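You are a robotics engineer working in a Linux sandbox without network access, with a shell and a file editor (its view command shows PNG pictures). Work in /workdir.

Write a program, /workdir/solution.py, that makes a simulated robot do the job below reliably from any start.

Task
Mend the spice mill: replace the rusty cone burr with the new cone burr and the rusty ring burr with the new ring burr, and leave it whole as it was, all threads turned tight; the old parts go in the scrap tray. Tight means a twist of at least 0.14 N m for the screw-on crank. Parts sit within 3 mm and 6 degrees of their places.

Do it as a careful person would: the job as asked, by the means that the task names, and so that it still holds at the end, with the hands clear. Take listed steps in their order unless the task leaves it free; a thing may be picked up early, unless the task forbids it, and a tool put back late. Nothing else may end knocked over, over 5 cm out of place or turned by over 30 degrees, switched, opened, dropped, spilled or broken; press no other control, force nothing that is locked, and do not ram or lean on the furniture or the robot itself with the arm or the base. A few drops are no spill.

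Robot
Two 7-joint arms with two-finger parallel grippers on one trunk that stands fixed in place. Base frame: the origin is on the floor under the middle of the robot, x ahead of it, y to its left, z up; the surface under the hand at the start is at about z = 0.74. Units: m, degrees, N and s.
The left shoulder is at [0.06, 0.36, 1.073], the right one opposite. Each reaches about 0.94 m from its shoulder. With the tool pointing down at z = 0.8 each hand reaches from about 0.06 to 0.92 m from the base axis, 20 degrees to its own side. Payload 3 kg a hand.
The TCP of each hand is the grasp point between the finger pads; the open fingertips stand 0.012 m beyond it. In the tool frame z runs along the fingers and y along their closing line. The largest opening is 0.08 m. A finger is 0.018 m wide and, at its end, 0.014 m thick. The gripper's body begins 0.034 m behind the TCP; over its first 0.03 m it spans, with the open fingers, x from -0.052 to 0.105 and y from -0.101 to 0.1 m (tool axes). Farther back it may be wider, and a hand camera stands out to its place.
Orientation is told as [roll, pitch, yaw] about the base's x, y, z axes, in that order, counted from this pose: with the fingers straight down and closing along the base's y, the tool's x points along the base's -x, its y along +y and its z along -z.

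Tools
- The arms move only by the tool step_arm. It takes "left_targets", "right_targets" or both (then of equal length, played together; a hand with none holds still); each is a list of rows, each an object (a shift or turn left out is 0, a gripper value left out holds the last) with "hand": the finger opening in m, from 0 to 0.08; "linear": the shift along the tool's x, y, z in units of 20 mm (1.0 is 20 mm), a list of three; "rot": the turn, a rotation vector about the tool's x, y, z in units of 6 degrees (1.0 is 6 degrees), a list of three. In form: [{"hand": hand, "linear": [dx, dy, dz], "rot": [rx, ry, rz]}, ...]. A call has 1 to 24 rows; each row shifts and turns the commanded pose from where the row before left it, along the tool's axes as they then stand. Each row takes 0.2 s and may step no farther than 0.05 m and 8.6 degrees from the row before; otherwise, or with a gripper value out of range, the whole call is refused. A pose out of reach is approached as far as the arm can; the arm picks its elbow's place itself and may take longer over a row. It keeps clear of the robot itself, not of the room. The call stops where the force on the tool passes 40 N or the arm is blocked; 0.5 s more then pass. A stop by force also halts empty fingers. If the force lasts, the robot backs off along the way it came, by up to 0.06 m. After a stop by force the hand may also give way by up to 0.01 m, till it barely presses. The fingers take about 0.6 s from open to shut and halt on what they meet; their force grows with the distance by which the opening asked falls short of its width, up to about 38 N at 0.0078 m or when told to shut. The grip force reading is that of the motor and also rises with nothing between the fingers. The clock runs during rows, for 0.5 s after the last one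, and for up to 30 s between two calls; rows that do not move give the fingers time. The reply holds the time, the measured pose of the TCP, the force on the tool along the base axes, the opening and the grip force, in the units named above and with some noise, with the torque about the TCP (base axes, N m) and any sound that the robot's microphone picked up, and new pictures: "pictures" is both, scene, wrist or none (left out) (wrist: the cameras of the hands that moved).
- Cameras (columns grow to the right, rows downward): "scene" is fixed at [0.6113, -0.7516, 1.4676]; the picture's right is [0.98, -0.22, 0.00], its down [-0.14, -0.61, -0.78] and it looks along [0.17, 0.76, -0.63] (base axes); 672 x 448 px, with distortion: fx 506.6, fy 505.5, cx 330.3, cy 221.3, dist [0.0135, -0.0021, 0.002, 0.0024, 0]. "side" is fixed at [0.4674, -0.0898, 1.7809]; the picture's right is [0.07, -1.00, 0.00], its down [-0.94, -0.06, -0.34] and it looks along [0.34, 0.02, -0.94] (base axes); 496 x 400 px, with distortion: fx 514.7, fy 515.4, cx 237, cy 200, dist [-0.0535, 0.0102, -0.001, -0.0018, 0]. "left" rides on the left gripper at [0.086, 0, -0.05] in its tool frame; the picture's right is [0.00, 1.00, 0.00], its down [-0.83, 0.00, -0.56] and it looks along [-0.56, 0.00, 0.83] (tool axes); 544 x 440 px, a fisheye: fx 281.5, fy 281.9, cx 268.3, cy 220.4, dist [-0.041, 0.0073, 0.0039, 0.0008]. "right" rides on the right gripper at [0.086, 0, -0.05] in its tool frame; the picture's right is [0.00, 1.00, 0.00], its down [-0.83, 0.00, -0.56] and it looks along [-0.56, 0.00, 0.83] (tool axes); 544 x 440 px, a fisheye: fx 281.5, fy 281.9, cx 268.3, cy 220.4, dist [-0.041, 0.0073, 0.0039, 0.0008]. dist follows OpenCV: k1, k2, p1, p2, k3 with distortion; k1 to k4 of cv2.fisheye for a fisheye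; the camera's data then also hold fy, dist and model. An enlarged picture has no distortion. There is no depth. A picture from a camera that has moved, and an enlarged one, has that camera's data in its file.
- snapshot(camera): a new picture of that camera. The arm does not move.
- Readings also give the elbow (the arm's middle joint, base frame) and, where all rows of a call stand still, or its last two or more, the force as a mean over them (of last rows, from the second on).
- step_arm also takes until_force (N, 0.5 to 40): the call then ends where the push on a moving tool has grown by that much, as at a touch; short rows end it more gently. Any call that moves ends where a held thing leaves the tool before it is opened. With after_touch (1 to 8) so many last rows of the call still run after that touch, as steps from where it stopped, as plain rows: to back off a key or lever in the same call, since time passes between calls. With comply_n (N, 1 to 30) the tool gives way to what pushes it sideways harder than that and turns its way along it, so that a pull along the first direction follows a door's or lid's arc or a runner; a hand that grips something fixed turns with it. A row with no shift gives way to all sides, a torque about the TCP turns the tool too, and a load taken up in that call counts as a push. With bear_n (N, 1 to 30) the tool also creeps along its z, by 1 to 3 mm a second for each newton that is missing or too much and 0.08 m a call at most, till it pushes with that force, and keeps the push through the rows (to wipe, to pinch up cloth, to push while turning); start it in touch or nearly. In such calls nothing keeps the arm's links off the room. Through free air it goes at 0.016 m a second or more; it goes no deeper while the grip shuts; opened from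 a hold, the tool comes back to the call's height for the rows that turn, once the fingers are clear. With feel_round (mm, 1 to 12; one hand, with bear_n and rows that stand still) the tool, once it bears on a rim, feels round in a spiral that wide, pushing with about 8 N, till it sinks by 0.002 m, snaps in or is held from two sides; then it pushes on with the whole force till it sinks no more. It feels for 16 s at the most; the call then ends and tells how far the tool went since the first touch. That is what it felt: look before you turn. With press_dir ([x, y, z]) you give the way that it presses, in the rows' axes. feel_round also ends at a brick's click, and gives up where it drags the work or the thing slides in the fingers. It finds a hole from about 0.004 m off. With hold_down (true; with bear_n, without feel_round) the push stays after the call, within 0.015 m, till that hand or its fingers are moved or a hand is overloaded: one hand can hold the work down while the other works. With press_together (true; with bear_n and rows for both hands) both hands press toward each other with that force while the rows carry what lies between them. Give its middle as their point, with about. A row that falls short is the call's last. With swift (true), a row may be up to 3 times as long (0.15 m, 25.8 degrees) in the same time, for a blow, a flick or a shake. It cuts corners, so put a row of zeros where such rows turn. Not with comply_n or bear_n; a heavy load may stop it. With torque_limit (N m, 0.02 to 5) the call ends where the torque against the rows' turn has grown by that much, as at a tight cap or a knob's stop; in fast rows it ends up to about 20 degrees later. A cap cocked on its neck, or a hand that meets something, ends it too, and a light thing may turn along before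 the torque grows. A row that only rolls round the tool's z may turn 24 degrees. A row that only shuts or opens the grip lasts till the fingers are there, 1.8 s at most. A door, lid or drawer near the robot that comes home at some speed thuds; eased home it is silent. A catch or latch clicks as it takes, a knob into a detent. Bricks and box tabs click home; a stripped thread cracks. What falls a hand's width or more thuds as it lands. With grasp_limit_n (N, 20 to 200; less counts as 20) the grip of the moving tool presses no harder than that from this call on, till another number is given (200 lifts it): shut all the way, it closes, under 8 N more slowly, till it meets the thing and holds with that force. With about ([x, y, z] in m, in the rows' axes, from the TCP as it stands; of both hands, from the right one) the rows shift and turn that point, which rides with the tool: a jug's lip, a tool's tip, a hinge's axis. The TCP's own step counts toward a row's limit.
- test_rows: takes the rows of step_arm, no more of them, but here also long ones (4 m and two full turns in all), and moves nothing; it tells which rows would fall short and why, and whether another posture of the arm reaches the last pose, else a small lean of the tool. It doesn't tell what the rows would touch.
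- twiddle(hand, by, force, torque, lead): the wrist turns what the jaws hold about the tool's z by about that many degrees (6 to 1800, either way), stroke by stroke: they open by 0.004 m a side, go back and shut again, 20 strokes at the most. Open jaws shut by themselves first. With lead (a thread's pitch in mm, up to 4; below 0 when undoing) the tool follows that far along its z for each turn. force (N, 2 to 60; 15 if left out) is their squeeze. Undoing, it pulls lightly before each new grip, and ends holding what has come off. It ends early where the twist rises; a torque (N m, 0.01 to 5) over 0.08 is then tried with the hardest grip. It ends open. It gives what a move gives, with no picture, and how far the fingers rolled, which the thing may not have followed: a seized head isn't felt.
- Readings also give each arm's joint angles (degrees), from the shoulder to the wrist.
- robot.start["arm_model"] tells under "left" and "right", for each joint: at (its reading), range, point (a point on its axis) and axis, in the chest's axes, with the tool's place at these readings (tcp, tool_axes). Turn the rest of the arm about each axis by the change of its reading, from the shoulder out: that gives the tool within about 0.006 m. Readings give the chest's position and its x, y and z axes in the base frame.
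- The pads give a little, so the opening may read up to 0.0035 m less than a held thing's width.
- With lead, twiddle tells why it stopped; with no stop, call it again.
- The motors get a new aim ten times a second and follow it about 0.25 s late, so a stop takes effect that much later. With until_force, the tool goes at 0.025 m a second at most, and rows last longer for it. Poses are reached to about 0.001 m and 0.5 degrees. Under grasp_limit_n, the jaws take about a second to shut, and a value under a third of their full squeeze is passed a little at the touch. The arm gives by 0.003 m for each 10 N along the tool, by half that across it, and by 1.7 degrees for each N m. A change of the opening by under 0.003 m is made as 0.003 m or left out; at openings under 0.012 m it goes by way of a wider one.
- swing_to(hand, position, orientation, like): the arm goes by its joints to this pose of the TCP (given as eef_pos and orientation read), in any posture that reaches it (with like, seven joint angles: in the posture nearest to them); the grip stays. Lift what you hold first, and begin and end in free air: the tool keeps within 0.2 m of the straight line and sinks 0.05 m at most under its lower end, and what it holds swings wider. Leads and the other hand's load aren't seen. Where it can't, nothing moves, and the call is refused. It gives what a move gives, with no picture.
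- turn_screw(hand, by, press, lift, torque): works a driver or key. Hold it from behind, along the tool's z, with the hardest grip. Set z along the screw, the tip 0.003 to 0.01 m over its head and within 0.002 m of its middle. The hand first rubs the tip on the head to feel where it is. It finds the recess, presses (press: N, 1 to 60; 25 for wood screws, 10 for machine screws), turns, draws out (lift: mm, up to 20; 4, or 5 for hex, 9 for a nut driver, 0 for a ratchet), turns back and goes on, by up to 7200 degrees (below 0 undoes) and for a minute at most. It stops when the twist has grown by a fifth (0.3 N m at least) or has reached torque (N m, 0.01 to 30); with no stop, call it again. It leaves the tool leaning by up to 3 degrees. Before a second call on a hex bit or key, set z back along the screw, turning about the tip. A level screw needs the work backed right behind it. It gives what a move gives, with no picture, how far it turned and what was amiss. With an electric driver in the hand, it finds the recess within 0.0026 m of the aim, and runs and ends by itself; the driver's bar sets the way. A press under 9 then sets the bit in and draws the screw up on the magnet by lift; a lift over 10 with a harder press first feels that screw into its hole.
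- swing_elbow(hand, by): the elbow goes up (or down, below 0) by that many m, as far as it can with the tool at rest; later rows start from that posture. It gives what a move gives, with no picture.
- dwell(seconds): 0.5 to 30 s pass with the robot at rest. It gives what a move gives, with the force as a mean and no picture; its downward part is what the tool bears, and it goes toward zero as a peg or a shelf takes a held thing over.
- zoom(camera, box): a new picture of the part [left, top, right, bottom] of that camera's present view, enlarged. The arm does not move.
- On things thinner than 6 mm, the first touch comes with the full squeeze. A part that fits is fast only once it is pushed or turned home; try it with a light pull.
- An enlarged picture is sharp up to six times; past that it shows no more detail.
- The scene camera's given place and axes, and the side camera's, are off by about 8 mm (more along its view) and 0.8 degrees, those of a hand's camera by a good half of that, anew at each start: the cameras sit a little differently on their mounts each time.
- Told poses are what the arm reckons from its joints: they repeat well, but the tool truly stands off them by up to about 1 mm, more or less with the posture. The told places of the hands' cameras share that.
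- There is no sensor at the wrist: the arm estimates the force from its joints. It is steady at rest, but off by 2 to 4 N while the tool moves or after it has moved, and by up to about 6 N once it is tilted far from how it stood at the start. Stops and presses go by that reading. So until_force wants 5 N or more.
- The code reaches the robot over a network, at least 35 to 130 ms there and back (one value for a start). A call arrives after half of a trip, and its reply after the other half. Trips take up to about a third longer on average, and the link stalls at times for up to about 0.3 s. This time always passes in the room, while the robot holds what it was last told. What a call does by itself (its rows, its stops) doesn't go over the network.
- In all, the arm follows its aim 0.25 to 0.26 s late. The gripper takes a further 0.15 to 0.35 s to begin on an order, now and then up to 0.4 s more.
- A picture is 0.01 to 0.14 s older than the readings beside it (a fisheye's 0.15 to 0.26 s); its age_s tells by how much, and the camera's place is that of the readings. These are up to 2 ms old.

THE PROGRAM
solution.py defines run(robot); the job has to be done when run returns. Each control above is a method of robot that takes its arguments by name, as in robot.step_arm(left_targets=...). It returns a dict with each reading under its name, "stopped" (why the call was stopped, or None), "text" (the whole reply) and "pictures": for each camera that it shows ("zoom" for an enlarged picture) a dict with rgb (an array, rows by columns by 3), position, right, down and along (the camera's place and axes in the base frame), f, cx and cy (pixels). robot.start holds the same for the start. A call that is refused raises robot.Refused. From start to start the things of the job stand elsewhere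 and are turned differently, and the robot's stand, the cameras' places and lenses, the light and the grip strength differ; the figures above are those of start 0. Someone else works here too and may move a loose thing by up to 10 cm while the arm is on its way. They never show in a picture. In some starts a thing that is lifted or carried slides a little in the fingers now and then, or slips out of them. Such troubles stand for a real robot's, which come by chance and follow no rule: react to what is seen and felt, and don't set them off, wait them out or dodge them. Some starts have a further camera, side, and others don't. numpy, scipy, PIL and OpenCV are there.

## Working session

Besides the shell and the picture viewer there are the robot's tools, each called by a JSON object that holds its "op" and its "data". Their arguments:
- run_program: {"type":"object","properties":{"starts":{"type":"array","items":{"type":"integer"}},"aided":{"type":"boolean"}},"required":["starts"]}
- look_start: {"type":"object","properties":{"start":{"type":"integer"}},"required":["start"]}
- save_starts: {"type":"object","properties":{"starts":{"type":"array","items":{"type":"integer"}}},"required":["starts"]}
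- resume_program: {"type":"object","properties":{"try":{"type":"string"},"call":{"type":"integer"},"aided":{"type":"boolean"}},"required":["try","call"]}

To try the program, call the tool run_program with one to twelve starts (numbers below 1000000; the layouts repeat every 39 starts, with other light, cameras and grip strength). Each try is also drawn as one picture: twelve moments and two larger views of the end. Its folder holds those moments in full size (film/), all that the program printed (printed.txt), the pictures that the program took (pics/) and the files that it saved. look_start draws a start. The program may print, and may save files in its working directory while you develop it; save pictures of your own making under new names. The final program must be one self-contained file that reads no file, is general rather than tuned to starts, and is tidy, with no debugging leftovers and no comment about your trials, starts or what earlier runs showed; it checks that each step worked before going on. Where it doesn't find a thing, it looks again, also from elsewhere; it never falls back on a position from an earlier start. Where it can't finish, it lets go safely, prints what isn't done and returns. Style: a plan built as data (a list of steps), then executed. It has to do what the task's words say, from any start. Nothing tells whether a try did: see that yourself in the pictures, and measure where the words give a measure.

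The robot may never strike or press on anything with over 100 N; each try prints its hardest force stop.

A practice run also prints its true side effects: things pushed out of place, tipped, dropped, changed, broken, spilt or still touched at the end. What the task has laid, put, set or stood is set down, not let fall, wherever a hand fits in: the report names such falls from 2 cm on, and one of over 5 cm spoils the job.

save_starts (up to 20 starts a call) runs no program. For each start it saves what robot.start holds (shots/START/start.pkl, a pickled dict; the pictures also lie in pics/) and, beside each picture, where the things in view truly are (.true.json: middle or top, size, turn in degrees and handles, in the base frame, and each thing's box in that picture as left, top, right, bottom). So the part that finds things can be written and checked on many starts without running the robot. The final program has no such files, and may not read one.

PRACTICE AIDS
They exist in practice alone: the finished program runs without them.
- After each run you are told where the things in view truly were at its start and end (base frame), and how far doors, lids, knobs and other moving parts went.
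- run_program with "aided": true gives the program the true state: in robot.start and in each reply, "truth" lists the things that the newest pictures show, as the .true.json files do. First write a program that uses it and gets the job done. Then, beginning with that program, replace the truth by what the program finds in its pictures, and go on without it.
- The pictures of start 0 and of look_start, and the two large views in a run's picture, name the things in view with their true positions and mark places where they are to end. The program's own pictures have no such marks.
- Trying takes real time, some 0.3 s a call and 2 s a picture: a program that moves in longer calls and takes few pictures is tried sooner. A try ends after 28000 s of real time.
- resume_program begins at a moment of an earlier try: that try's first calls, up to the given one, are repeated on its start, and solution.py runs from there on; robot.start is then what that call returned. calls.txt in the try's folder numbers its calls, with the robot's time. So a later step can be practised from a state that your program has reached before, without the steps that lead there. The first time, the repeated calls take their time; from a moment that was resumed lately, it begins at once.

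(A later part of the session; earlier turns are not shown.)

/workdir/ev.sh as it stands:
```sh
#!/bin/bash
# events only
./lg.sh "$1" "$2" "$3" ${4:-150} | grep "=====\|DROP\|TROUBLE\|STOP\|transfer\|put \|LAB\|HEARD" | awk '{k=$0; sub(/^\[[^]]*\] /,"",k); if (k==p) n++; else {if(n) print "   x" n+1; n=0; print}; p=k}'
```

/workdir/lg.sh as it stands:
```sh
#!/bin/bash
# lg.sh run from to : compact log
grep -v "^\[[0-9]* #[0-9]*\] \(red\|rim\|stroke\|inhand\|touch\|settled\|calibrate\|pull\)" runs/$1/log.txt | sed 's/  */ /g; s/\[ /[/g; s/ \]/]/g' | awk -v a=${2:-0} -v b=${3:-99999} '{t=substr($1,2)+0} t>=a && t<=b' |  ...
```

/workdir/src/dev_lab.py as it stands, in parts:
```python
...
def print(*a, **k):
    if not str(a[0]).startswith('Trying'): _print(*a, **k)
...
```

{"op": "run_program", "data": {"starts": [39,41,43,46,49,52,55,57], "aided": true}}

```text
start 39: the program ran to its end; ended at 821 s after 511 calls; force stops 0; side effects: none; picture: runs/030_start39/film.png
truly, at the start (base frame, m): spice mill middle [0.791, -0.104, 0.824], turned -87.0 degrees; new cone burr middle [0.72, -0.309, 0.761], turned 37.0 degrees; new ring burr middle [0.71, -0.221, 0.752], turned -17.0 degrees; hopper middle [0.794, -0.104, 0.865], turned -87.0 degrees; screw-on crank middle [0.824, -0.102, 0.915], turned -87.0 degrees; rusty cone burr middle [0.794, -0.104, 0.849], turned -87.0 degrees; rusty ring burr middle [0.794, -0.104, 0.84], turned -87.0 degrees; scrap top [0.775, 0.17, 0.744], turned -90.0 degrees
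truly, at the end (base frame, m): spice mill middle [0.791, -0.104, 0.824], turned -88.0 degrees; new cone burr middle [0.794, -0.103, 0.849], turned 33.0 degrees; new ring burr middle [0.794, -0.103, 0.84], turned -19.0 degrees; hopper middle [0.794, -0.103, 0.865], turned -90.0 degrees; screw-on crank middle [0.824, -0.103, 0.915], turned -89.0 degrees; rusty cone burr middle [0.816, 0.187, 0.765], turned 1.0 degrees; rusty ring burr middle [0.735, 0.17, 0.756], turned -67.0 degrees; scrap top [0.776, 0.169, 0.744], turned -90.0 degrees
Trying again: the rusty cone does not come off.
Trying again: the rusty cone does not come off.
Trying again: the right arm was stopped: stopped in row 5 (right hand): the held thing left the tool; the commanded pose is now the measured one.
Trying again: the new ring is not where it was.
The mill is mended.

start 41: the program ran to its end; ended at 703 s after 446 calls; force stops 0; side effects: none; picture: runs/030_start41/film.png
truly, at the start (base frame, m): spice mill middle [0.556, -0.112, 0.824], turned -80.0 degrees; new cone burr middle [0.738, -0.172, 0.761], turned 80.0 degrees; new ring burr middle [0.437, -0.256, 0.752], turned 108.0 degrees; hopper middle [0.559, -0.112, 0.865], turned -80.0 degrees; screw-on crank middle [0.589, -0.106, 0.915], turned -80.0 degrees; rusty cone burr middle [0.559, -0.112, 0.849], turned -80.0 degrees; rusty ring burr middle [0.559, -0.112, 0.84], turned -80.0 degrees; scrap top [0.675, 0.12, 0.744], turned -90.0 degrees
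truly, at the end (base frame, m): spice mill middle [0.556, -0.112, 0.824], turned -80.0 degrees; new cone burr middle [0.558, -0.111, 0.849], turned 80.0 degrees; new ring burr middle [0.558, -0.111, 0.84], turned 108.0 degrees; hopper middle [0.558, -0.111, 0.865], turned -80.0 degrees; screw-on crank middle [0.589, -0.107, 0.915], turned -81.0 degrees; rusty cone burr middle [0.635, 0.1, 0.765], turned 116.0 degrees; rusty ring burr middle [0.678, 0.138, 0.756], turned -20.0 degrees; scrap top [0.676, 0.12, 0.744], turned -90.0 degrees
The mill is mended.

start 43: the program ran to its end; ended at 872 s after 567 calls; force stops 0; side effects: none; picture: runs/030_start43/film.png
truly, at the start (base frame, m): spice mill middle [0.65, 0.034, 0.824], turned -108.0 degrees; new cone burr middle [0.73, -0.144, 0.761], turned 123.0 degrees; new ring burr middle [0.766, -0.256, 0.752], turned 110.0 degrees; hopper middle [0.653, 0.033, 0.865], turned -108.0 degrees; screw-on crank middle [0.682, 0.024, 0.915], turned -108.0 degrees; rusty cone burr middle [0.653, 0.033, 0.849], turned -108.0 degrees; rusty ring burr middle [0.653, 0.033, 0.84], turned -108.0 degrees; scrap top [0.725, 0.27, 0.744], turned -90.0 degrees; scrap tray middle [0.725, 0.27, 0.752], turned -90.0 degrees
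truly, at the end (base frame, m): spice mill middle [0.65, 0.034, 0.824], turned -108.0 degrees; new cone burr middle [0.654, 0.033, 0.849], turned 123.0 degrees; new ring burr middle [0.654, 0.033, 0.84], turned 129.0 degrees; hopper middle [0.654, 0.033, 0.865], turned -108.0 degrees; screw-on crank middle [0.678, 0.015, 0.915], turned -126.0 degrees; rusty cone burr middle [0.685, 0.253, 0.765], turned 81.0 degrees; rusty ring burr middle [0.726, 0.287, 0.756], turned -57.0 degrees; scrap top [0.725, 0.27, 0.744], turned -90.0 degrees
Trying again: the right arm was stopped: stopped in row 4 (right hand): the held thing left the tool; the commanded pose is now the measured one.
Trying again: the crank is not where it was.
The mill is mended.

start 46: the program ran to its end; ended at 718 s after 466 calls; force stops 0; side effects: none; picture: runs/030_start46/film.png
truly, at the start (base frame, m): spice mill middle [0.732, -0.063, 0.824], turned -133.0 degrees; new cone burr middle [0.56, -0.385, 0.761], turned -102.0 degrees; new ring burr middle [0.634, -0.268, 0.752], turned 50.0 degrees; hopper middle [0.734, -0.065, 0.865], turned -133.0 degrees; screw-on crank middle [0.756, -0.086, 0.915], turned -133.0 degrees; rusty cone burr middle [0.734, -0.065, 0.849], turned -133.0 degrees; rusty ring burr middle [0.734, -0.065, 0.84], turned -133.0 degrees; scrap top [0.675, 0.17, 0.744], turned -90.0 degrees
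truly, at the end (base frame, m): spice mill middle [0.731, -0.063, 0.824], turned -133.0 degrees; new cone burr middle [0.733, -0.065, 0.849], turned -164.0 degrees; new ring burr middle [0.733, -0.065, 0.84], turned 49.0 degrees; hopper middle [0.733, -0.065, 0.865], turned -133.0 degrees; screw-on crank middle [0.749, -0.091, 0.915], turned -150.0 degrees; rusty cone burr middle [0.636, 0.151, 0.765], turned -36.0 degrees; rusty ring burr middle [0.674, 0.187, 0.756], turned -133.0 degrees; scrap top [0.675, 0.17, 0.744], turned -90.0 degrees
Trying again: the left arm was stopped: stopped in row 4 (left hand): the held thing left the tool; the commanded pose is now the measured one.
The mill is mended.

start 49: the program ran to its end; ended at 736 s after 467 calls; force stops 0; side effects: none; picture: runs/030_start49/film.png
truly, at the start (base frame, m): spice mill middle [0.791, -0.113, 0.824], turned -21.0 degrees; new cone burr middle [0.523, -0.11, 0.761], turned 156.0 degrees; new ring burr middle [0.629, -0.353, 0.752], turned -133.0 degrees; hopper middle [0.792, -0.11, 0.865], turned -21.0 degrees; screw-on crank middle [0.803, -0.082, 0.915], turned -21.0 degrees; rusty cone burr middle [0.792, -0.11, 0.849], turned -21.0 degrees; rusty ring burr middle [0.792, -0.11, 0.84], turned -21.0 degrees; scrap top [0.725, 0.17, 0.744], turned -90.0 degrees
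truly, at the end (base frame, m): spice mill middle [0.792, -0.113, 0.824], turned -21.0 degrees; new cone burr middle [0.793, -0.111, 0.849], turned -115.0 degrees; new ring burr middle [0.793, -0.11, 0.84], turned 148.0 degrees; hopper middle [0.793, -0.11, 0.865], turned -21.0 degrees; screw-on crank middle [0.805, -0.082, 0.915], turned -23.0 degrees; rusty cone burr middle [0.687, 0.186, 0.765], turned -34.0 degrees; rusty ring burr middle [0.725, 0.153, 0.756], turned 69.0 degrees; scrap top [0.725, 0.17, 0.744], turned -90.0 degrees
The mill is mended.

start 52: the program ran to its end; ended at 720 s after 457 calls; force stops 0; side effects: none; picture: runs/030_start52/film.png
truly, at the start (base frame, m): spice mill middle [0.565, -0.054, 0.824], turned -77.0 degrees; new cone burr middle [0.754, -0.163, 0.761], turned 54.0 degrees; new ring burr middle [0.719, -0.008, 0.752], turned 93.0 degrees; hopper middle [0.568, -0.053, 0.865], turned -77.0 degrees; screw-on crank middle [0.598, -0.046, 0.915], turned -77.0 degrees; rusty cone burr middle [0.568, -0.053, 0.849], turned -77.0 degrees; rusty ring burr middle [0.568, -0.053, 0.84], turned -77.0 degrees; scrap top [0.675, 0.27, 0.744], turned -90.0 degrees; scrap tray middle [0.675, 0.27, 0.752], turned -90.0 degrees
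truly, at the end (base frame, m): spice mill middle [0.565, -0.054, 0.824], turned -77.0 degrees; new cone burr middle [0.568, -0.053, 0.849], turned 54.0 degrees; new ring burr middle [0.568, -0.053, 0.84], turned 92.0 degrees; hopper middle [0.568, -0.052, 0.865], turned -77.0 degrees; screw-on crank middle [0.598, -0.047, 0.915], turned -79.0 degrees; rusty cone burr middle [0.635, 0.252, 0.765], turned 131.0 degrees; rusty ring burr middle [0.675, 0.289, 0.756], turned -7.0 degrees; scrap top [0.675, 0.27, 0.744], turned -90.0 degrees; scrap tray middle [0.675, 0.27, 0.752], turned -90.0 degrees
The mill is mended.

start 55: the program ran to its end; ended at 924 s after 590 calls; force stops 0; side effects: none; picture: runs/030_start55/film.png
truly, at the start (base frame, m): spice mill middle [0.511, -0.013, 0.824], turned -40.0 degrees; new cone burr middle [0.65, -0.063, 0.761], turned -1.0 degrees; new ring burr middle [0.59, -0.23, 0.752], turned -141.0 degrees; hopper middle [0.513, -0.011, 0.865], turned -40.0 degrees; screw-on crank middle [0.533, 0.012, 0.915], turned -40.0 degrees; rusty cone burr middle [0.513, -0.011, 0.849], turned -40.0 degrees; rusty ring burr middle [0.513, -0.011, 0.84], turned -40.0 degrees; scrap top [0.625, 0.22, 0.744], turned -90.0 degrees; scrap tray middle [0.625, 0.22, 0.752], turned -90.0 degrees
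truly, at the end (base frame, m): spice mill middle [0.511, -0.013, 0.824], turned -40.0 degrees; new cone burr middle [0.513, -0.01, 0.849], turned -3.0 degrees; new ring burr middle [0.513, -0.01, 0.84], turned -121.0 degrees; hopper middle [0.513, -0.01, 0.865], turned -40.0 degrees; screw-on crank middle [0.533, 0.013, 0.915], turned -41.0 degrees; rusty cone burr middle [0.586, 0.202, 0.765], turned -179.0 degrees; rusty ring burr middle [0.626, 0.238, 0.756], turned 44.0 degrees; scrap top [0.625, 0.22, 0.744], turned -90.0 degrees; scrap tray middle [0.625, 0.22, 0.752], turned -90.0 degrees
Trying again: the right arm was stopped: stopped in row 8 (right hand): the held thing left the tool; the commanded pose is now the measured one.
Trying again: the right arm was stopped: stopped in row 4 (right hand): the held thing left the tool; the commanded pose is now the measured one.
Trying again: the right arm was stopped: stopped in row 6 (right hand): the held thing left the tool; the commanded pose is now the measured one.
Trying again: the right arm was stopped: stopped in row 4 (right hand): the held thing left the tool; the commanded pose is now the measured one.
The mill is mended.

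start 57: the program ran to its end; ended at 716 s after 470 calls; force stops 0; side effects: none; picture: runs/030_start57/film.png
truly, at the start (base frame, m): spice mill middle [0.464, 0.031, 0.824], turned -87.0 degrees; new cone burr middle [0.591, -0.096, 0.761], turned 33.0 degrees; new ring burr middle [0.579, -0.226, 0.752], turned -25.0 degrees; hopper middle [0.467, 0.031, 0.865], turned -87.0 degrees; screw-on crank middle [0.498, 0.033, 0.915], turned -87.0 degrees; rusty cone burr middle [0.467, 0.031, 0.849], turned -87.0 degrees; rusty ring burr middle [0.467, 0.031, 0.84], turned -87.0 degrees; scrap top [0.575, 0.27, 0.744], turned -90.0 degrees; scrap tray middle [0.575, 0.27, 0.752], turned -90.0 degrees
truly, at the end (base frame, m): spice mill middle [0.464, 0.031, 0.824], turned -87.0 degrees; new cone burr middle [0.467, 0.031, 0.849], turned 34.0 degrees; new ring burr middle [0.467, 0.031, 0.84], turned -24.0 degrees; hopper middle [0.468, 0.031, 0.865], turned -87.0 degrees; screw-on crank middle [0.498, 0.032, 0.915], turned -88.0 degrees; rusty cone burr middle [0.614, 0.252, 0.765], turned -123.0 degrees; rusty ring burr middle [0.575, 0.288, 0.756], turned -2.0 degrees; scrap top [0.575, 0.27, 0.744], turned -90.0 degrees; scrap tray middle [0.575, 0.27, 0.752], turned -90.0 degrees
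Trying again: the right arm was stopped: stopped in row 22 (right hand): the held thing left the tool; the commanded pose is now the measured one.
The mill is mended.
```

```bash
cd /workdir; grep -n "stroke\|pull" runs/030_start43/log.txt | tail -12 | cut -c1-190; echo; grep -n "stroke\|pull" runs/030_start46/log.txt | tail -10| cut -c1-190; echo; grep -n "stroke\|pull" runs/030_start41/log.txt | tail -10| cut -c1-190; echo; ./ev.sh 030_start39 0 9999
```

```text
44:[215 #144] pull False 6.1
150:[741 #458] stroke 0.42 [  0.653   0.033   0.921 -63.      0.1  ] None
151:[754 #465] stroke 1.08 [  0.653   0.033   0.921 -33.3    -0.1  ] None
152:[764 #470] stroke 1.75 [  0.653   0.033   0.919 -34.     -0.1  ] None
153:[767 #472] pull True -0.0
154:[778 #478] stroke 2.42 [  0.653   0.033   0.919 -34.5     0.1  ] None
155:[790 #485] stroke 3.09 [  0.653   0.033   0.918 -34.7     0.   ] None
156:[802 #491] stroke 3.75 [  0.653   0.033   0.917 -35.4     0.   ] None
157:[815 #498] stroke 4.42 [  0.653   0.033   0.916 -35.6     0.1  ] None
158:[831 #505] stroke 5.09 [  0.653   0.032   0.916 -35.3    -0.1  ] None
159:[843 #510] stroke 5.76 [  0.653   0.033   0.914 -35.7     0.1  ] None
160:[856 #517] stroke 6.07 [ 0.653  0.032  0.914 92.4   -0.2  ] stopped in row 11 (right hand): the torque grew by the amoun

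124:[600 #374] stroke 0.75 [  0.734  -0.066   0.921 -57.7    -0.2  ] None
125:[613 #381] stroke 1.42 [  0.734  -0.066   0.92  -58.      0.1  ] None
126:[615 #383] pull True -0.0
127:[627 #389] stroke 2.09 [  0.734  -0.066   0.919 -58.5    -0.1  ] None
128:[638 #394] stroke 2.84 [  0.734  -0.066   0.918 -59.3    -0.1  ] None
129:[649 #399] stroke 3.59 [  0.734  -0.065   0.917 -59.8     0.1  ] None
130:[663 #406] stroke 4.34 [  0.734  -0.065   0.917 -59.9     0.2  ] None
131:[677 #412] stroke 5.09 [  0.734  -0.066   0.915 -60.4     0.1  ] None
132:[692 #419] stroke 5.84 [  0.734  -0.065   0.914 -60.6     0.   ] None
133:[703 #424] stroke 6.13 [  0.734  -0.065   0.914 102.9    -0.1  ] stopped in row 11 (right hand): the torque grew by the amoun

117:[580 #351] stroke 1.47 [ 0.56  -0.113  0.92   3.2   -0.1  ] stopped in row 10 (right hand): the torque grew by the amoun
118:[585 #354] pull True 0.0
119:[595 #360] stroke 1.71 [  0.559  -0.112   0.919 118.8    -0.1  ] stopped in row 6 (right hand): the torque grew by the amount
120:[610 #367] stroke 2.46 [  0.56   -0.113   0.919 -65.9     0.   ] stopped in row 12 (right hand): the torque grew by the amoun
121:[623 #373] stroke 3.13 [  0.56   -0.113   0.917 -41.2     0.1  ] None
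122:[633 #378] stroke 3.8 [  0.56   -0.113   0.917 -41.8     0.   ] None
123:[645 #384] stroke 4.21 [ 0.56  -0.112  0.916 50.2    0.1  ] stopped in row 7 (right hand): the torque grew by the amount
124:[662 #392] stroke 4.88 [  0.56   -0.114   0.916 -44.8    -0.1  ] None
125:[676 #399] stroke 5.54 [  0.56   -0.113   0.915 -45.3     0.   ] None
126:[689 #406] stroke 5.94 [ 0.559 -0.113  0.915 50.6   -0.1  ] stopped in row 14 (right hand): the torque grew by the amoun

[81 #57] transfer crank right [0.794 -0.103 0.914 77.301 0.] 0 1 table
[210 #127] put crank table [0.52 -0.105 0.758 -0. 0.]
[235 #141] transfer hopper right [0.794 -0.103 0.889 92.522 0.] 0 1 table
[258 #155] put hopper table [0.52 -0.35 0.795 0. 0.]
[283 #171] transfer rusty ring left [0.794 -0.103 0.85 -180. 45.] 0 1 tray
[311 #186] put rusty ring tray [0.736 0.169 0.766 -160. 45.]
[334 #202] transfer rusty cone left [0.793 -0.103 0.865 -210. 45.] 0 1 tray
[359 #216] STOP step_arm stopped in row 16 (left hand): the held thing left the tool; the commanded pose is now the
[360 #217] TROUBLE the rusty cone does not come off
[364 #220] transfer rusty cone left [0.793 -0.103 0.865 -210. 45.] 0 1 tray
[389 #236] STOP step_arm stopped in row 16 (left hand): the held thing left the tool; the commanded pose is now the
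[390 #237] TROUBLE the rusty cone does not come off
[394 #240] transfer rusty cone left [0.793 -0.104 0.865 -210. 45.] 0 1 tray
[419 #255] put rusty cone tray [0.814 0.188 0.781 -120. 45.]
[448 #272] transfer new cone right [0.72 -0.31 0.777 -70. 45.] 0 1 mill
[466 #284] STOP step_arm stopped in row 5 (right hand): the held thing left the tool; the commanded pose is now the
[466 #284] TROUBLE the right arm was stopped: stopped in row 5 (right hand): the held thing left the tool; the commanded pose is now the measured one
[474 #290] transfer new cone right [0.758 -0.308 0.777 -70. 45.] 0 1 mill
[499 #305] put new cone mill [0.793 -0.103 0.865 -80. 45.]
[523 #320] transfer new ring right [0.711 -0.222 0.762 -130. 45.] 0 1 mill
[533 #326] TROUBLE the new ring is not where it was
[543 #333] transfer new ring right [0.654 -0.174 0.762 150. 45.] 0 1 mill
[569 #345] put new ring mill [0.794 -0.104 0.85 150. 45.]
[591 #360] transfer hopper right [0.52 -0.35 0.795 0.636 0.] 0 1 mill
[612 #372] put hopper mill [0.794 -0.103 0.889 92.164 0.]
[636 #386] transfer crank right [0.521 -0.104 0.758 -0.95 0.] 0 1 mill
[660 #401] put crank mill [0.795 -0.102 0.921 77.038 0.]
```

```bash
cd /workdir; for r in runs/030_start*; do grep " sight " $r/log.txt; done | awk '{n=$4; s=$5; if ($4=="new"||$4=="rusty"){n=$4" "$5; s=$6}; a[n]=a[n]" "s} END{for(k in a) print k":"a[k]}' | python3 -c "
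import sys,numpy as np
for l in sys.stdin:
    k,v=l.split(':'); v=np.sort(np.array(v.split(),float)); print(k,len(v),v[:8],np.median(v))"; for r in runs/030_start*; do grep " inhand " $r/log.txt; done | awk '{n=$4; s=$5; if ($4=="new"||$4=="rusty"){n=$4" "$5; s=$6}; a[n]=a[n]" "s} END{for(k in a) print k":"a[k]}' | python3 -c "
import sys,numpy as np
for l in sys.stdin:
    k,v=l.split(':'); v=np.sort(np.array(v.split(),float)); print('inhand',k,len(v),v[:8],np.median(v))"; grep -h " feel \| rim " runs/030_start*/log.txt | awk '$3=="feel"{print} $3=="rim"{if($4<0.6)print}'
```

```text
new cone 26 [0.59 0.65 0.65 0.7  0.71 0.72 0.72 0.73] 0.75
new ring 26 [0.06 0.68 0.69 0.75 0.75 0.75 0.77 0.79] 0.83
hopper 72 [0.47 0.5  0.53 0.53 0.55 0.58 0.58 0.59] 0.74
crank 67 [0.13 0.46 0.48 0.49 0.52 0.52 0.52 0.53] 0.6
rusty cone 19 [0.61 0.63 0.64 0.65 0.65 0.65 0.68 0.69] 0.71
rusty ring 16 [0.63 0.64 0.69 0.7  0.73 0.75 0.76 0.79] 0.8
tray 16 [0.46 0.48 0.49 0.52 0.53 0.57 0.58 0.59] 0.6
mill 83 [0.41 0.43 0.43 0.45 0.47 0.47 0.47 0.47] 0.65
inhand new cone 16 [0.74 0.76 0.79 0.79 0.79 0.81 0.81 0.81] 0.815
inhand new ring 16 [0.69 0.73 0.76 0.77 0.77 0.78 0.79 0.79] 0.795
inhand hopper 32 [0.5  0.53 0.54 0.55 0.55 0.55 0.55 0.55] 0.57
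inhand crank 38 [0.49 0.52 0.55 0.55 0.55 0.56 0.56 0.56] 0.59
inhand rusty cone 16 [0.69 0.71 0.73 0.74 0.75 0.76 0.76 0.76] 0.76
inhand rusty ring 16 [0.66 0.69 0.69 0.7  0.73 0.76 0.76 0.78] 0.78
[690 #411] feel 2.09 [-0.47  -1.118]
[738 #457] feel 1.66 [-0.587 -0.009]
[596 #373] feel 1.4 [1.709 0.154]
[787 #473] feel 1.66 [ 0.478 -1.538]
```

```bash
cd /workdir; ls runs/030_start43; tail -22 runs/030_start43/calls.txt | cut -c1-260; echo; tail -14 runs/030_start41/calls.txt | cut -c1-260; grep -h HEARD runs/030_start*/log.txt; for s in 39 41 43 46 49 52 55 57; do echo $s; grep " stroke " runs/030_start$s/log.txt | awk '{printf "%s ", $4} END{print ""}'; done
```

```text
calls.txt
film
film.png
log.txt
pics
printed.txt
solution.py
546 835.0 s step_arm
547 836.2 s step_arm
548 837.8 s step_arm
549 843.1 s step_arm
550 845.3 s step_arm
551 847.9 s step_arm
552 849.1 s step_arm
553 850.3 s step_arm
554 851.5 s step_arm
555 853.1 s step_arm
556 855.8 s step_arm
557 856.9 s step_arm
558 858.2 s step_arm
559 859.8 s step_arm
560 861.2 s step_arm
561 861.3 s zoom
562 863.0 s step_arm
563 864.6 s step_arm
564 865.8 s step_arm
565 868.1 s step_arm
566 870.1 s swing_to
567 871.7 s step_arm

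433 684.1 s step_arm
434 685.9 s step_arm
435 689.2 s step_arm
436 690.4 s step_arm
437 691.5 s step_arm
438 693.0 s step_arm
439 694.5 s step_arm
440 694.6 s zoom
441 696.1 s step_arm
442 697.7 s step_arm
443 698.9 s step_arm
444 700.2 s step_arm
445 701.6 s swing_to
446 703.2 s step_arm
[482 #299] HEARD heard: thud
[663 #396] HEARD heard: thud
[251 #152] HEARD heard: thud
39
5.67 4.92 4.17 3.42 2.67 1.92 1.17 0.41 -0.34 0.42 1.17 1.92 2.67 3.34 4.0 4.67 4.71 5.46 6.07 
41
5.67 4.92 4.17 3.42 2.67 1.92 1.16 0.41 -0.34 0.42 0.93 1.47 1.71 2.46 3.13 3.8 4.21 4.88 5.54 5.94 
43
5.58 4.91 4.25 3.58 2.91 2.25 1.58 0.91 0.25 -0.42 0.42 1.08 1.75 2.42 3.09 3.75 4.42 5.09 5.76 6.07 
46
5.5 4.75 4.0 3.25 2.5 1.75 1.0 0.25 -0.5 0.75 1.42 2.09 2.84 3.59 4.34 5.09 5.84 6.13 
49
5.83 5.08 4.33 3.58 2.83 2.08 1.41 0.75 0.08 -0.59 0.59 1.33 2.09 2.84 3.59 4.11 4.77 5.44 6.0 
52
5.67 4.91 4.16 3.41 2.66 1.91 1.16 0.41 -0.34 0.5 1.17 1.83 2.5 3.17 3.84 4.5 5.17 5.84 6.0 
55
5.75 5.0 4.25 3.5 2.75 2.0 1.25 0.5 -0.25 0.5 1.17 1.92 2.58 3.25 3.92 4.59 5.25 5.92 5.99 
57
5.58 4.83 4.08 3.33 2.58 1.83 1.08 0.33 -0.42 0.42 0.52 0.89 1.12 1.87 2.62 3.37 4.12 4.87 5.62 5.97 
```

```bash
cd /workdir; cat src/x_tight.py; cat build.sh; tail -12 runs/030_start43/log.txt | cut -c1-200; tail -6 runs/030_start46/log.txt | cut -c1-200; sed -n 1,3p runs/030_start46/calls.txt; tail -24 runs/030_start46/calls.txt
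```

```text
np.set_printoptions(precision=4, suppress=True)
def run(robot):
    hand='right'
    Arm.__init__.__globals__['View']=lambda *a:None
    st=dict(robot.start); st.setdefault('pictures',{}); 
    import pickle
    s0=pickle.load(open('/workdir/shots/5/start.pkl','rb'))
    for k in ('arm_model','pictures'):
        st[k]=s0[k]
    class R:
        start=st
        def __getattr__(s,n): return getattr(robot,n)
    arm=Arm(R(),hand)
    def tr():
        r=robot.zoom(camera=hand,box=[150,100,400,350]); return {t['name'][:6]:t['yaw'] for t in r['truth'] if t['name'] in('hopper','screw-on crank','spice mill')}
    hub=arm.pose.copy()
    for k in range(5):
        y=arm.pose[3]; t0=arm.twist
        stop=arm.roll(-240,PITCH,per_row=10 if k>=1 else 24,torque_limit=0.25)
        t1=arm.twist; arm.rest()
        print(k,round(arm.pose[3]-y,1),t0,t1,arm.twist,(stop or '')[:70],tr())
        if stop:
            for lim in (0.15,0.15):
                y=arm.pose[3]; stop=arm.roll(-30,0,per_row=2,torque_limit=lim); t1=arm.twist; arm.rest()
                print(' again',round(arm.pose[3]-y,1),t1,arm.twist,(stop or '')[:70],tr())
            arm.grip(0.044); print(arm.twist,tr()); break
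        p=arm.pose+[0,0,0,240,0]; p[:2]=hub[:2]
        arm.grip(0.044); arm.roll(240); arm.settle(p); arm.grip(0)
#!/bin/bash
cd /workdir/src; cat "$@" > ../solution.py; python3 -m py_compile ../solution.py && wc -l ../solution.py
[754 #465] stroke 1.08 [  0.653   0.033   0.921 -33.3    -0.1  ] None
[764 #470] stroke 1.75 [  0.653   0.033   0.919 -34.     -0.1  ] None
[767 #472] pull True -0.0
[778 #478] stroke 2.42 [  0.653   0.033   0.919 -34.5     0.1  ] None
[790 #485] stroke 3.09 [  0.653   0.033   0.918 -34.7     0.   ] None
[802 #491] stroke 3.75 [  0.653   0.033   0.917 -35.4     0.   ] None
[815 #498] stroke 4.42 [  0.653   0.033   0.916 -35.6     0.1  ] None
[831 #505] stroke 5.09 [  0.653   0.032   0.916 -35.3    -0.1  ] None
[843 #510] stroke 5.76 [  0.653   0.033   0.914 -35.7     0.1  ] None
[856 #517] stroke 6.07 [ 0.653  0.032  0.914 92.4   -0.2  ] stopped in row 11 (right hand): the torque grew by the amoun
[861 #522] sight crank 0.6 [ -0.499   0.525   0.    -17.352   0.      0.   ] err [-0.362 -0.005  0.   ] tilt 0
[861 #522] settled 0.72 0
[663 #406] stroke 4.34 [  0.734  -0.065   0.917 -59.9     0.2  ] None
[677 #412] stroke 5.09 [  0.734  -0.066   0.915 -60.4     0.1  ] None
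[692 #419] stroke 5.84 [  0.734  -0.065   0.914 -60.6     0.   ] None
[703 #424] stroke 6.13 [  0.734  -0.065   0.914 102.9    -0.1  ] stopped in row 11 (right hand): the torque grew by the amoun
[708 #429] sight crank 0.59 [  0.564   0.24    0.    -16.87    0.      0.   ] err [-0.7    0.238  0.   ] tilt 0
[708 #429] settled 0.61 0
1 1.8 s step_arm
2 3.5 s step_arm
3 3.6 s snapshot
443 677.1 s step_arm
444 679.1 s step_arm
445 682.0 s step_arm
446 683.2 s step_arm
447 684.3 s step_arm
448 685.5 s step_arm
449 687.0 s step_arm
450 692.2 s step_arm
451 694.4 s step_arm
452 697.3 s step_arm
453 698.5 s step_arm
454 700.1 s step_arm
455 702.7 s step_arm
456 703.8 s step_arm
457 704.9 s step_arm
458 706.4 s step_arm
459 707.8 s step_arm
460 707.8 s zoom
461 709.5 s step_arm
462 711.1 s step_arm
463 712.2 s step_arm
464 714.4 s step_arm
465 716.5 s swing_to
466 718.0 s step_arm
```

View /workdir/runs/030_start46/film.png

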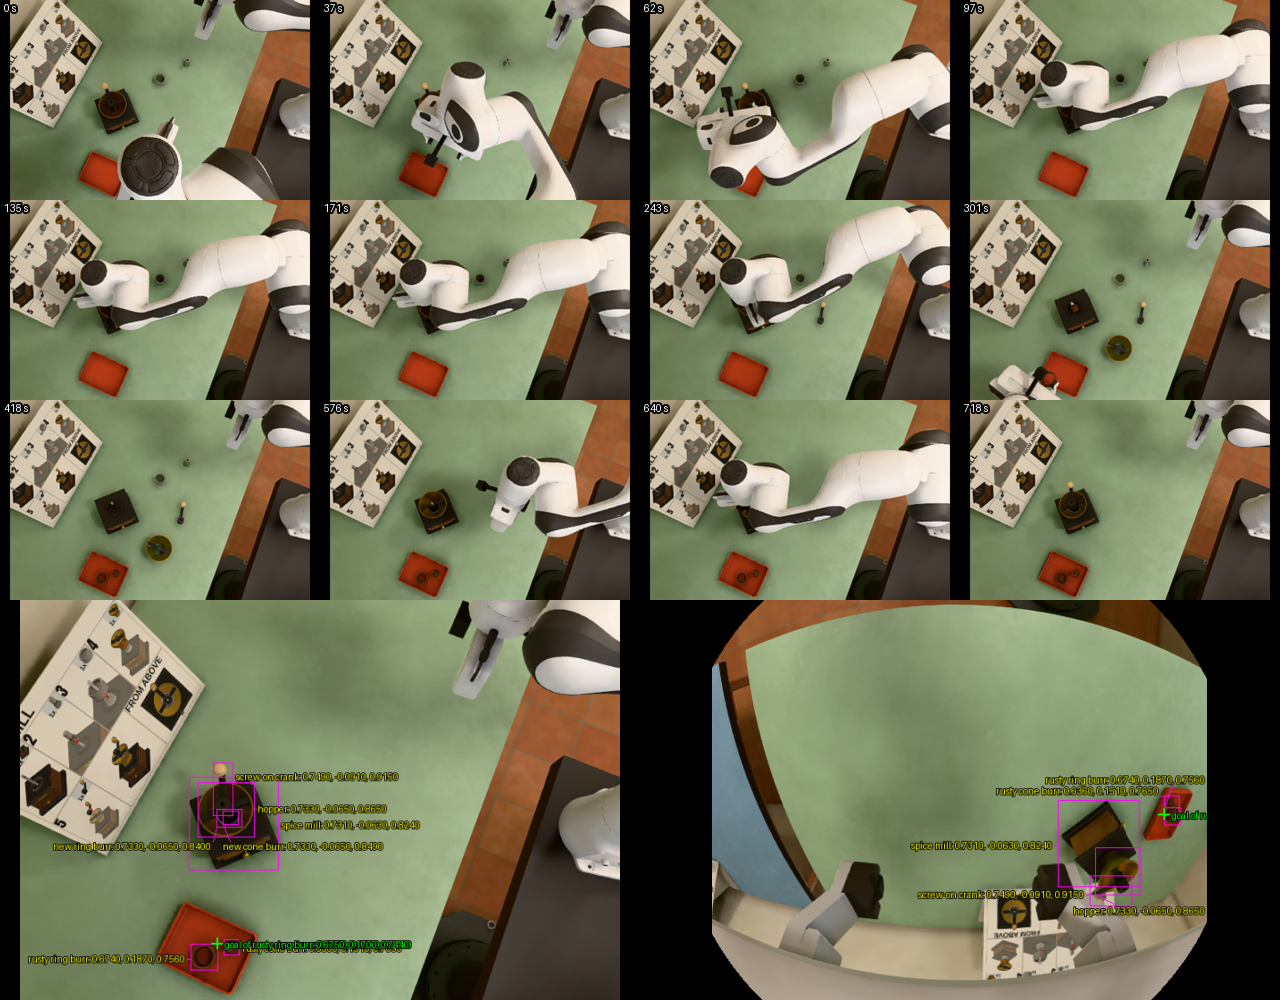

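```bash
cd /workdir; cp solution.py /tmp/solution_dev.py; cat > solution.py <<'EOF'
import numpy as np
def run(robot):
    hand='right'
    def tr():
        r=robot.zoom(camera=hand,box=[150,100,400,350]); return {t['name'][:6]:t['yaw'] for t in r['truth'] if t['name'] in('hopper','screw-on crank','spice mill')}
    print(robot.start['right_orientation'], robot.start['right_torque'], robot.start['right_gripper_force'], tr())
    def roll(a,n,**k):
        r=robot.step_arm(right_targets=[{"rot":[0,0,a/n/6],"linear":[0,0,0.00125*a/360/n/0.02]}]*n+[{}]*2,**k)
        print(r['right_orientation'][2], r['right_torque'][2], r['right_contact_force'], r['right_gripper_width'], r['stopped'], tr())
    roll(40,4)
    for i in range(14): roll(5,2)
EOF
```

```text
(no output)
```

{"op": "resume_program", "data": {"try": "030_start46", "call": 454, "aided": true}}

```text
start 46: the program ran to its end; ended at 722 s after 31 calls; force stops 0; side effects: cm crank is still touched; picture: runs/031_start46/film.png
truly, at the start (base frame, m): spice mill middle [0.732, -0.063, 0.824], turned -133.0 degrees; new cone burr middle [0.56, -0.385, 0.761], turned -102.0 degrees; new ring burr middle [0.634, -0.268, 0.752], turned 50.0 degrees; hopper middle [0.734, -0.065, 0.865], turned -133.0 degrees; screw-on crank middle [0.756, -0.086, 0.915], turned -133.0 degrees; rusty cone burr middle [0.734, -0.065, 0.849], turned -133.0 degrees; rusty ring burr middle [0.734, -0.065, 0.84], turned -133.0 degrees; scrap top [0.675, 0.17, 0.744], turned -90.0 degrees
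truly, at the end (base frame, m): spice mill middle [0.731, -0.063, 0.824], turned -133.0 degrees; new cone burr middle [0.733, -0.065, 0.849], turned -164.0 degrees; new ring burr middle [0.733, -0.065, 0.84], turned 49.0 degrees; hopper middle [0.733, -0.065, 0.865], turned -133.0 degrees; screw-on crank middle [0.749, -0.092, 0.915], turned -150.0 degrees; rusty cone burr middle [0.636, 0.151, 0.765], turned -36.0 degrees; rusty ring burr middle [0.674, 0.187, 0.756], turned -133.0 degrees; scrap top [0.675, 0.17, 0.744], turned -90.0 degrees; scrap tray middle [0.675, 0.17, 0.752], turned -90.0 degrees; leaflet middle [1.036, -0.118, 0.873], turned -91.0 degrees
[-0.1, 0.0, -150.9] [-0.25, 0.09, 0.12] 36.7 {'spice ': -133.0, 'hopper': -133.0, 'screw-': -46.0}
169.3 -0.07 [-0.5, 2.6, -1.6] 0.0269 None {'spice ': -133.0, 'hopper': -133.0, 'screw-': -86.0}
164.2 -0.02 [0.2, 2.6, -2.1] 0.0269 None {'spice ': -133.0, 'hopper': -133.0, 'screw-': -91.0}
159.3 -0.05 [0.8, 0.9, -1.6] 0.0269 None {'spice ': -133.0, 'hopper': -133.0, 'screw-': -96.0}
154.4 -0.08 [0.5, 1.9, -1.1] 0.0269 None {'spice ': -133.0, 'hopper': -133.0, 'screw-': -101.0}
149.0 -0.05 [-0.3, 2.2, -1.2] 0.0269 None {'spice ': -133.0, 'hopper': -133.0, 'screw-': -106.0}
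144.1 -0.04 [0.9, 0.0, -0.8] 0.0269 None {'spice ': -133.0, 'hopper': -133.0, 'screw-': -111.0}
139.2 -0.07 [0.4, -0.1, -1.1] 0.0269 None {'spice ': -133.0, 'hopper': -133.0, 'screw-': -116.0}
134.4 -0.08 [0.2, 0.1, -2.5] 0.0269 None {'spice ': -133.0, 'hopper': -133.0, 'screw-': -121.0}
129.2 0.06 [3.2, 3.1, -2.1] 0.0269 None {'spice ': -133.0, 'hopper': -133.0, 'screw-': -126.0}
124.3 0.16 [3.3, 2.2, -2.2] 0.0269 None {'spice ': -133.0, 'hopper': -133.0, 'screw-': -131.0}
119.4 0.14 [4.6, 1.9, -1.8] 0.0269 None {'spice ': -133.0, 'hopper': -133.0, 'screw-': -136.0}
114.3 0.28 [4.2, 1.7, -2.0] 0.0269 None {'spice ': -133.0, 'hopper': -133.0, 'screw-': -141.0}
109.6 0.3 [3.8, 1.4, -1.0] 0.0269 None {'spice ': -133.0, 'hopper': -133.0, 'screw-': -146.0}
105.0 0.4 [3.7, 2.5, -1.4] 0.0269 None {'spice ': -133.0, 'hopper': -133.0, 'screw-': -150.0}
100.0 0.36 [4.6, 2.7, -1.7] 0.0272 None {'spice ': -133.0, 'hopper': -133.0, 'screw-': -150.0}
```

```bash
cd /workdir; cat > solution.py <<'EOF'
import numpy as np
def run(robot):
    hand='right' if robot.start['right_gripper_width']<0.03 and robot.start['right_gripper_force']>10 else 'left'
    def tr():
        r=robot.zoom(camera=hand,box=[150,100,400,350]); d={t['name'][:6]:t['yaw'] for t in r['truth']}
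        return (d['screw-']-d['spice ']+180)%360-180
    a=tr()%360
    print(hand, robot.start[hand+'_torque'], robot.start[hand+'_gripper_force'], a)
    y0=robot.start[hand+'_orientation'][2]
    out=[]
    def roll(a,n,look=False):
        r=robot.step_arm(**{hand+'_targets':[{"rot":[0,0,a/n/6],"linear":[0,0,0.00125*a/360/n/0.02]}]*n+[{}]*5})
        out.append((round(r[hand+'_orientation'][2]-y0)%360, r[hand+'_torque'][2], tr() if look else None))
    if a>30: roll(a-30,12,True)
    for i in range(20): roll(2.5,2,i%4==3)
    print(out)
EOF
for s in 41 43 52 55 57 39; do echo $s $(tail -1 runs/030_start$s/calls.txt) ; tail -14 runs/030_start$s/calls.txt | head -4 | tr '\n' ' '; echo; grep " stroke " runs/030_start$s/log.txt | tail -2 | cut -c1-30; done
```

```text
41 446 703.2 s step_arm
433 684.1 s step_arm 434 685.9 s step_arm 435 689.2 s step_arm 436 690.4 s step_arm 
[676 #399] stroke 5.54 [  0.56
[689 #406] stroke 5.94 [ 0.559
43 567 871.7 s step_arm
554 851.5 s step_arm 555 853.1 s step_arm 556 855.8 s step_arm 557 856.9 s step_arm 
[843 #510] stroke 5.76 [  0.65
[856 #517] stroke 6.07 [ 0.653
52 457 719.5 s step_arm
444 699.9 s step_arm 445 701.6 s step_arm 446 703.5 s step_arm 447 704.6 s step_arm 
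[694 #411] stroke 5.84 [  0.56
[704 #416] stroke 6.0 [  0.568
55 590 923.7 s step_arm
577 902.5 s step_arm 578 904.0 s step_arm 579 905.4 s step_arm 580 906.6 s step_arm 
[896 #528] stroke 5.92 [  0.51
[905 #534] stroke 5.99 [  0.51
57 470 715.7 s step_arm
457 697.1 s step_arm 458 698.7 s step_arm 459 701.7 s step_arm 460 702.8 s step_arm 
[691 #421] stroke 5.62 [  0.46
[702 #426] stroke 5.97 [  0.46
39 511 820.5 s step_arm
498 798.7 s step_arm 499 800.5 s step_arm 500 805.4 s step_arm 501 806.4 s step_arm 
[792 #462] stroke 5.46 [  0.79
[805 #467] stroke 6.07 [  0.79
```

{"op": "resume_program", "data": {"try": "030_start41", "call": 434, "aided": true}}

```text
start 41: the program ran to its end; ended at 731 s after 28 calls; force stops 0; side effects: cm crank is still touched; picture: runs/032_start41/film.png
truly, at the start (base frame, m): spice mill middle [0.556, -0.112, 0.824], turned -80.0 degrees; new cone burr middle [0.738, -0.172, 0.761], turned 80.0 degrees; new ring burr middle [0.437, -0.256, 0.752], turned 108.0 degrees; hopper middle [0.559, -0.112, 0.865], turned -80.0 degrees; screw-on crank middle [0.589, -0.106, 0.915], turned -80.0 degrees; rusty cone burr middle [0.559, -0.112, 0.849], turned -80.0 degrees; rusty ring burr middle [0.559, -0.112, 0.84], turned -80.0 degrees; scrap top [0.675, 0.12, 0.744], turned -90.0 degrees
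truly, at the end (base frame, m): spice mill middle [0.556, -0.112, 0.824], turned -80.0 degrees; new cone burr middle [0.558, -0.111, 0.849], turned 80.0 degrees; new ring burr middle [0.558, -0.111, 0.84], turned 108.0 degrees; hopper middle [0.558, -0.111, 0.865], turned -80.0 degrees; screw-on crank middle [0.589, -0.107, 0.915], turned -81.0 degrees; rusty cone burr middle [0.635, 0.1, 0.765], turned 116.0 degrees; rusty ring burr middle [0.678, 0.138, 0.756], turned -20.0 degrees; scrap top [0.676, 0.12, 0.744], turned -90.0 degrees; scrap tray middle [0.676, 0.12, 0.752], turned -90.0 degrees
right [-0.02, 0.22, 0.06] 30.0 140.0
[(250, 0.1, 29.0), (247, 0.08, None), (245, 0.17, None), (242, 0.24, None), (240, 0.31, 19.0), (237, 0.18, None), (235, 0.25, None), (232, 0.31, None), (230, 0.34, 10.0), (228, 0.42, None), (225, 0.52, None), (222, 0.34, None), (220, 0.4, 0.0), (218, 0.47, None), (215, 0.58, None), (213, 0.42, None), (210, 0.46, -1.0), (208, 0.24, None), (205, 0.27, None), (203, 0.31, None), (200, 0.22, -1.0)]
```

{"op": "resume_program", "data": {"try": "030_start57", "call": 458, "aided": true}}

```text
start 57: the program ran to its end; ended at 743 s after 28 calls; force stops 0; side effects: cm crank is still touched; picture: runs/033_start57/film.png
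truly, at the start (base frame, m): spice mill middle [0.464, 0.031, 0.824], turned -87.0 degrees; new cone burr middle [0.591, -0.096, 0.761], turned 33.0 degrees; new ring burr middle [0.579, -0.226, 0.752], turned -25.0 degrees; hopper middle [0.467, 0.031, 0.865], turned -87.0 degrees; screw-on crank middle [0.498, 0.033, 0.915], turned -87.0 degrees; rusty cone burr middle [0.467, 0.031, 0.849], turned -87.0 degrees; rusty ring burr middle [0.467, 0.031, 0.84], turned -87.0 degrees; scrap top [0.575, 0.27, 0.744], turned -90.0 degrees; scrap tray middle [0.575, 0.27, 0.752], turned -90.0 degrees
truly, at the end (base frame, m): spice mill middle [0.464, 0.031, 0.824], turned -87.0 degrees; new cone burr middle [0.467, 0.031, 0.849], turned 34.0 degrees; new ring burr middle [0.467, 0.031, 0.84], turned -24.0 degrees; hopper middle [0.468, 0.032, 0.865], turned -87.0 degrees; screw-on crank middle [0.498, 0.032, 0.915], turned -88.0 degrees; rusty cone burr middle [0.614, 0.252, 0.765], turned -123.0 degrees; rusty ring burr middle [0.575, 0.288, 0.756], turned -2.0 degrees; scrap top [0.575, 0.27, 0.744], turned -90.0 degrees; scrap tray middle [0.575, 0.27, 0.752], turned -90.0 degrees
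right [0.27, -0.04, 0.09] 42.3 122.0
[(268, 0.05, 30.0), (265, 0.02, None), (263, 0.09, None), (261, 0.12, None), (258, 0.16, 20.0), (256, 0.18, None), (253, 0.13, None), (251, 0.16, None), (248, 0.21, 11.0), (246, 0.25, None), (243, 0.29, None), (241, 0.35, None), (238, 0.4, 1.0), (236, 0.61, None), (234, 0.7, None), (231, 0.6, None), (229, 0.47, -1.0), (226, 0.43, None), (224, 0.43, None), (221, 0.32, None), (218, 0.28, -1.0)]
```

{"op": "resume_program", "data": {"try": "030_start43", "call": 555, "aided": true}}

```text
start 43: the program ran to its end; ended at 898 s after 28 calls; force stops 0; side effects: cm crank is still touched; picture: runs/034_start43/film.png
truly, at the start (base frame, m): spice mill middle [0.65, 0.034, 0.824], turned -108.0 degrees; new cone burr middle [0.73, -0.144, 0.761], turned 123.0 degrees; new ring burr middle [0.766, -0.256, 0.752], turned 110.0 degrees; hopper middle [0.653, 0.033, 0.865], turned -108.0 degrees; screw-on crank middle [0.682, 0.024, 0.915], turned -108.0 degrees; rusty cone burr middle [0.653, 0.033, 0.849], turned -108.0 degrees; rusty ring burr middle [0.653, 0.033, 0.84], turned -108.0 degrees; scrap top [0.725, 0.27, 0.744], turned -90.0 degrees; scrap tray middle [0.725, 0.27, 0.752], turned -90.0 degrees
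truly, at the end (base frame, m): spice mill middle [0.65, 0.034, 0.824], turned -108.0 degrees; new cone burr middle [0.654, 0.033, 0.849], turned 123.0 degrees; new ring burr middle [0.654, 0.033, 0.84], turned 129.0 degrees; hopper middle [0.654, 0.033, 0.865], turned -108.0 degrees; screw-on crank middle [0.678, 0.015, 0.915], turned -126.0 degrees; rusty cone burr middle [0.685, 0.253, 0.765], turned 81.0 degrees; rusty ring burr middle [0.726, 0.287, 0.756], turned -57.0 degrees; scrap top [0.725, 0.27, 0.744], turned -90.0 degrees; scrap tray middle [0.725, 0.27, 0.752], turned -90.0 degrees; leaflet middle [1.001, -0.022, 0.873], turned -97.0 degrees
right [-0.02, 0.1, 0.18] 28.7 88.0
[(302, -0.06, 30.0), (300, 0.03, None), (297, 0.09, None), (295, 0.17, None), (292, 0.18, 20.0), (290, 0.11, None), (287, 0.06, None), (285, 0.07, None), (282, 0.21, 10.0), (280, 0.14, None), (277, 0.19, None), (275, 0.14, None), (272, 0.12, 0.0), (270, 0.19, None), (268, 0.16, None), (265, 0.34, None), (263, 0.34, -10.0), (260, 0.3, None), (258, 0.34, None), (255, 0.33, None), (253, 0.6, -18.0)]
```

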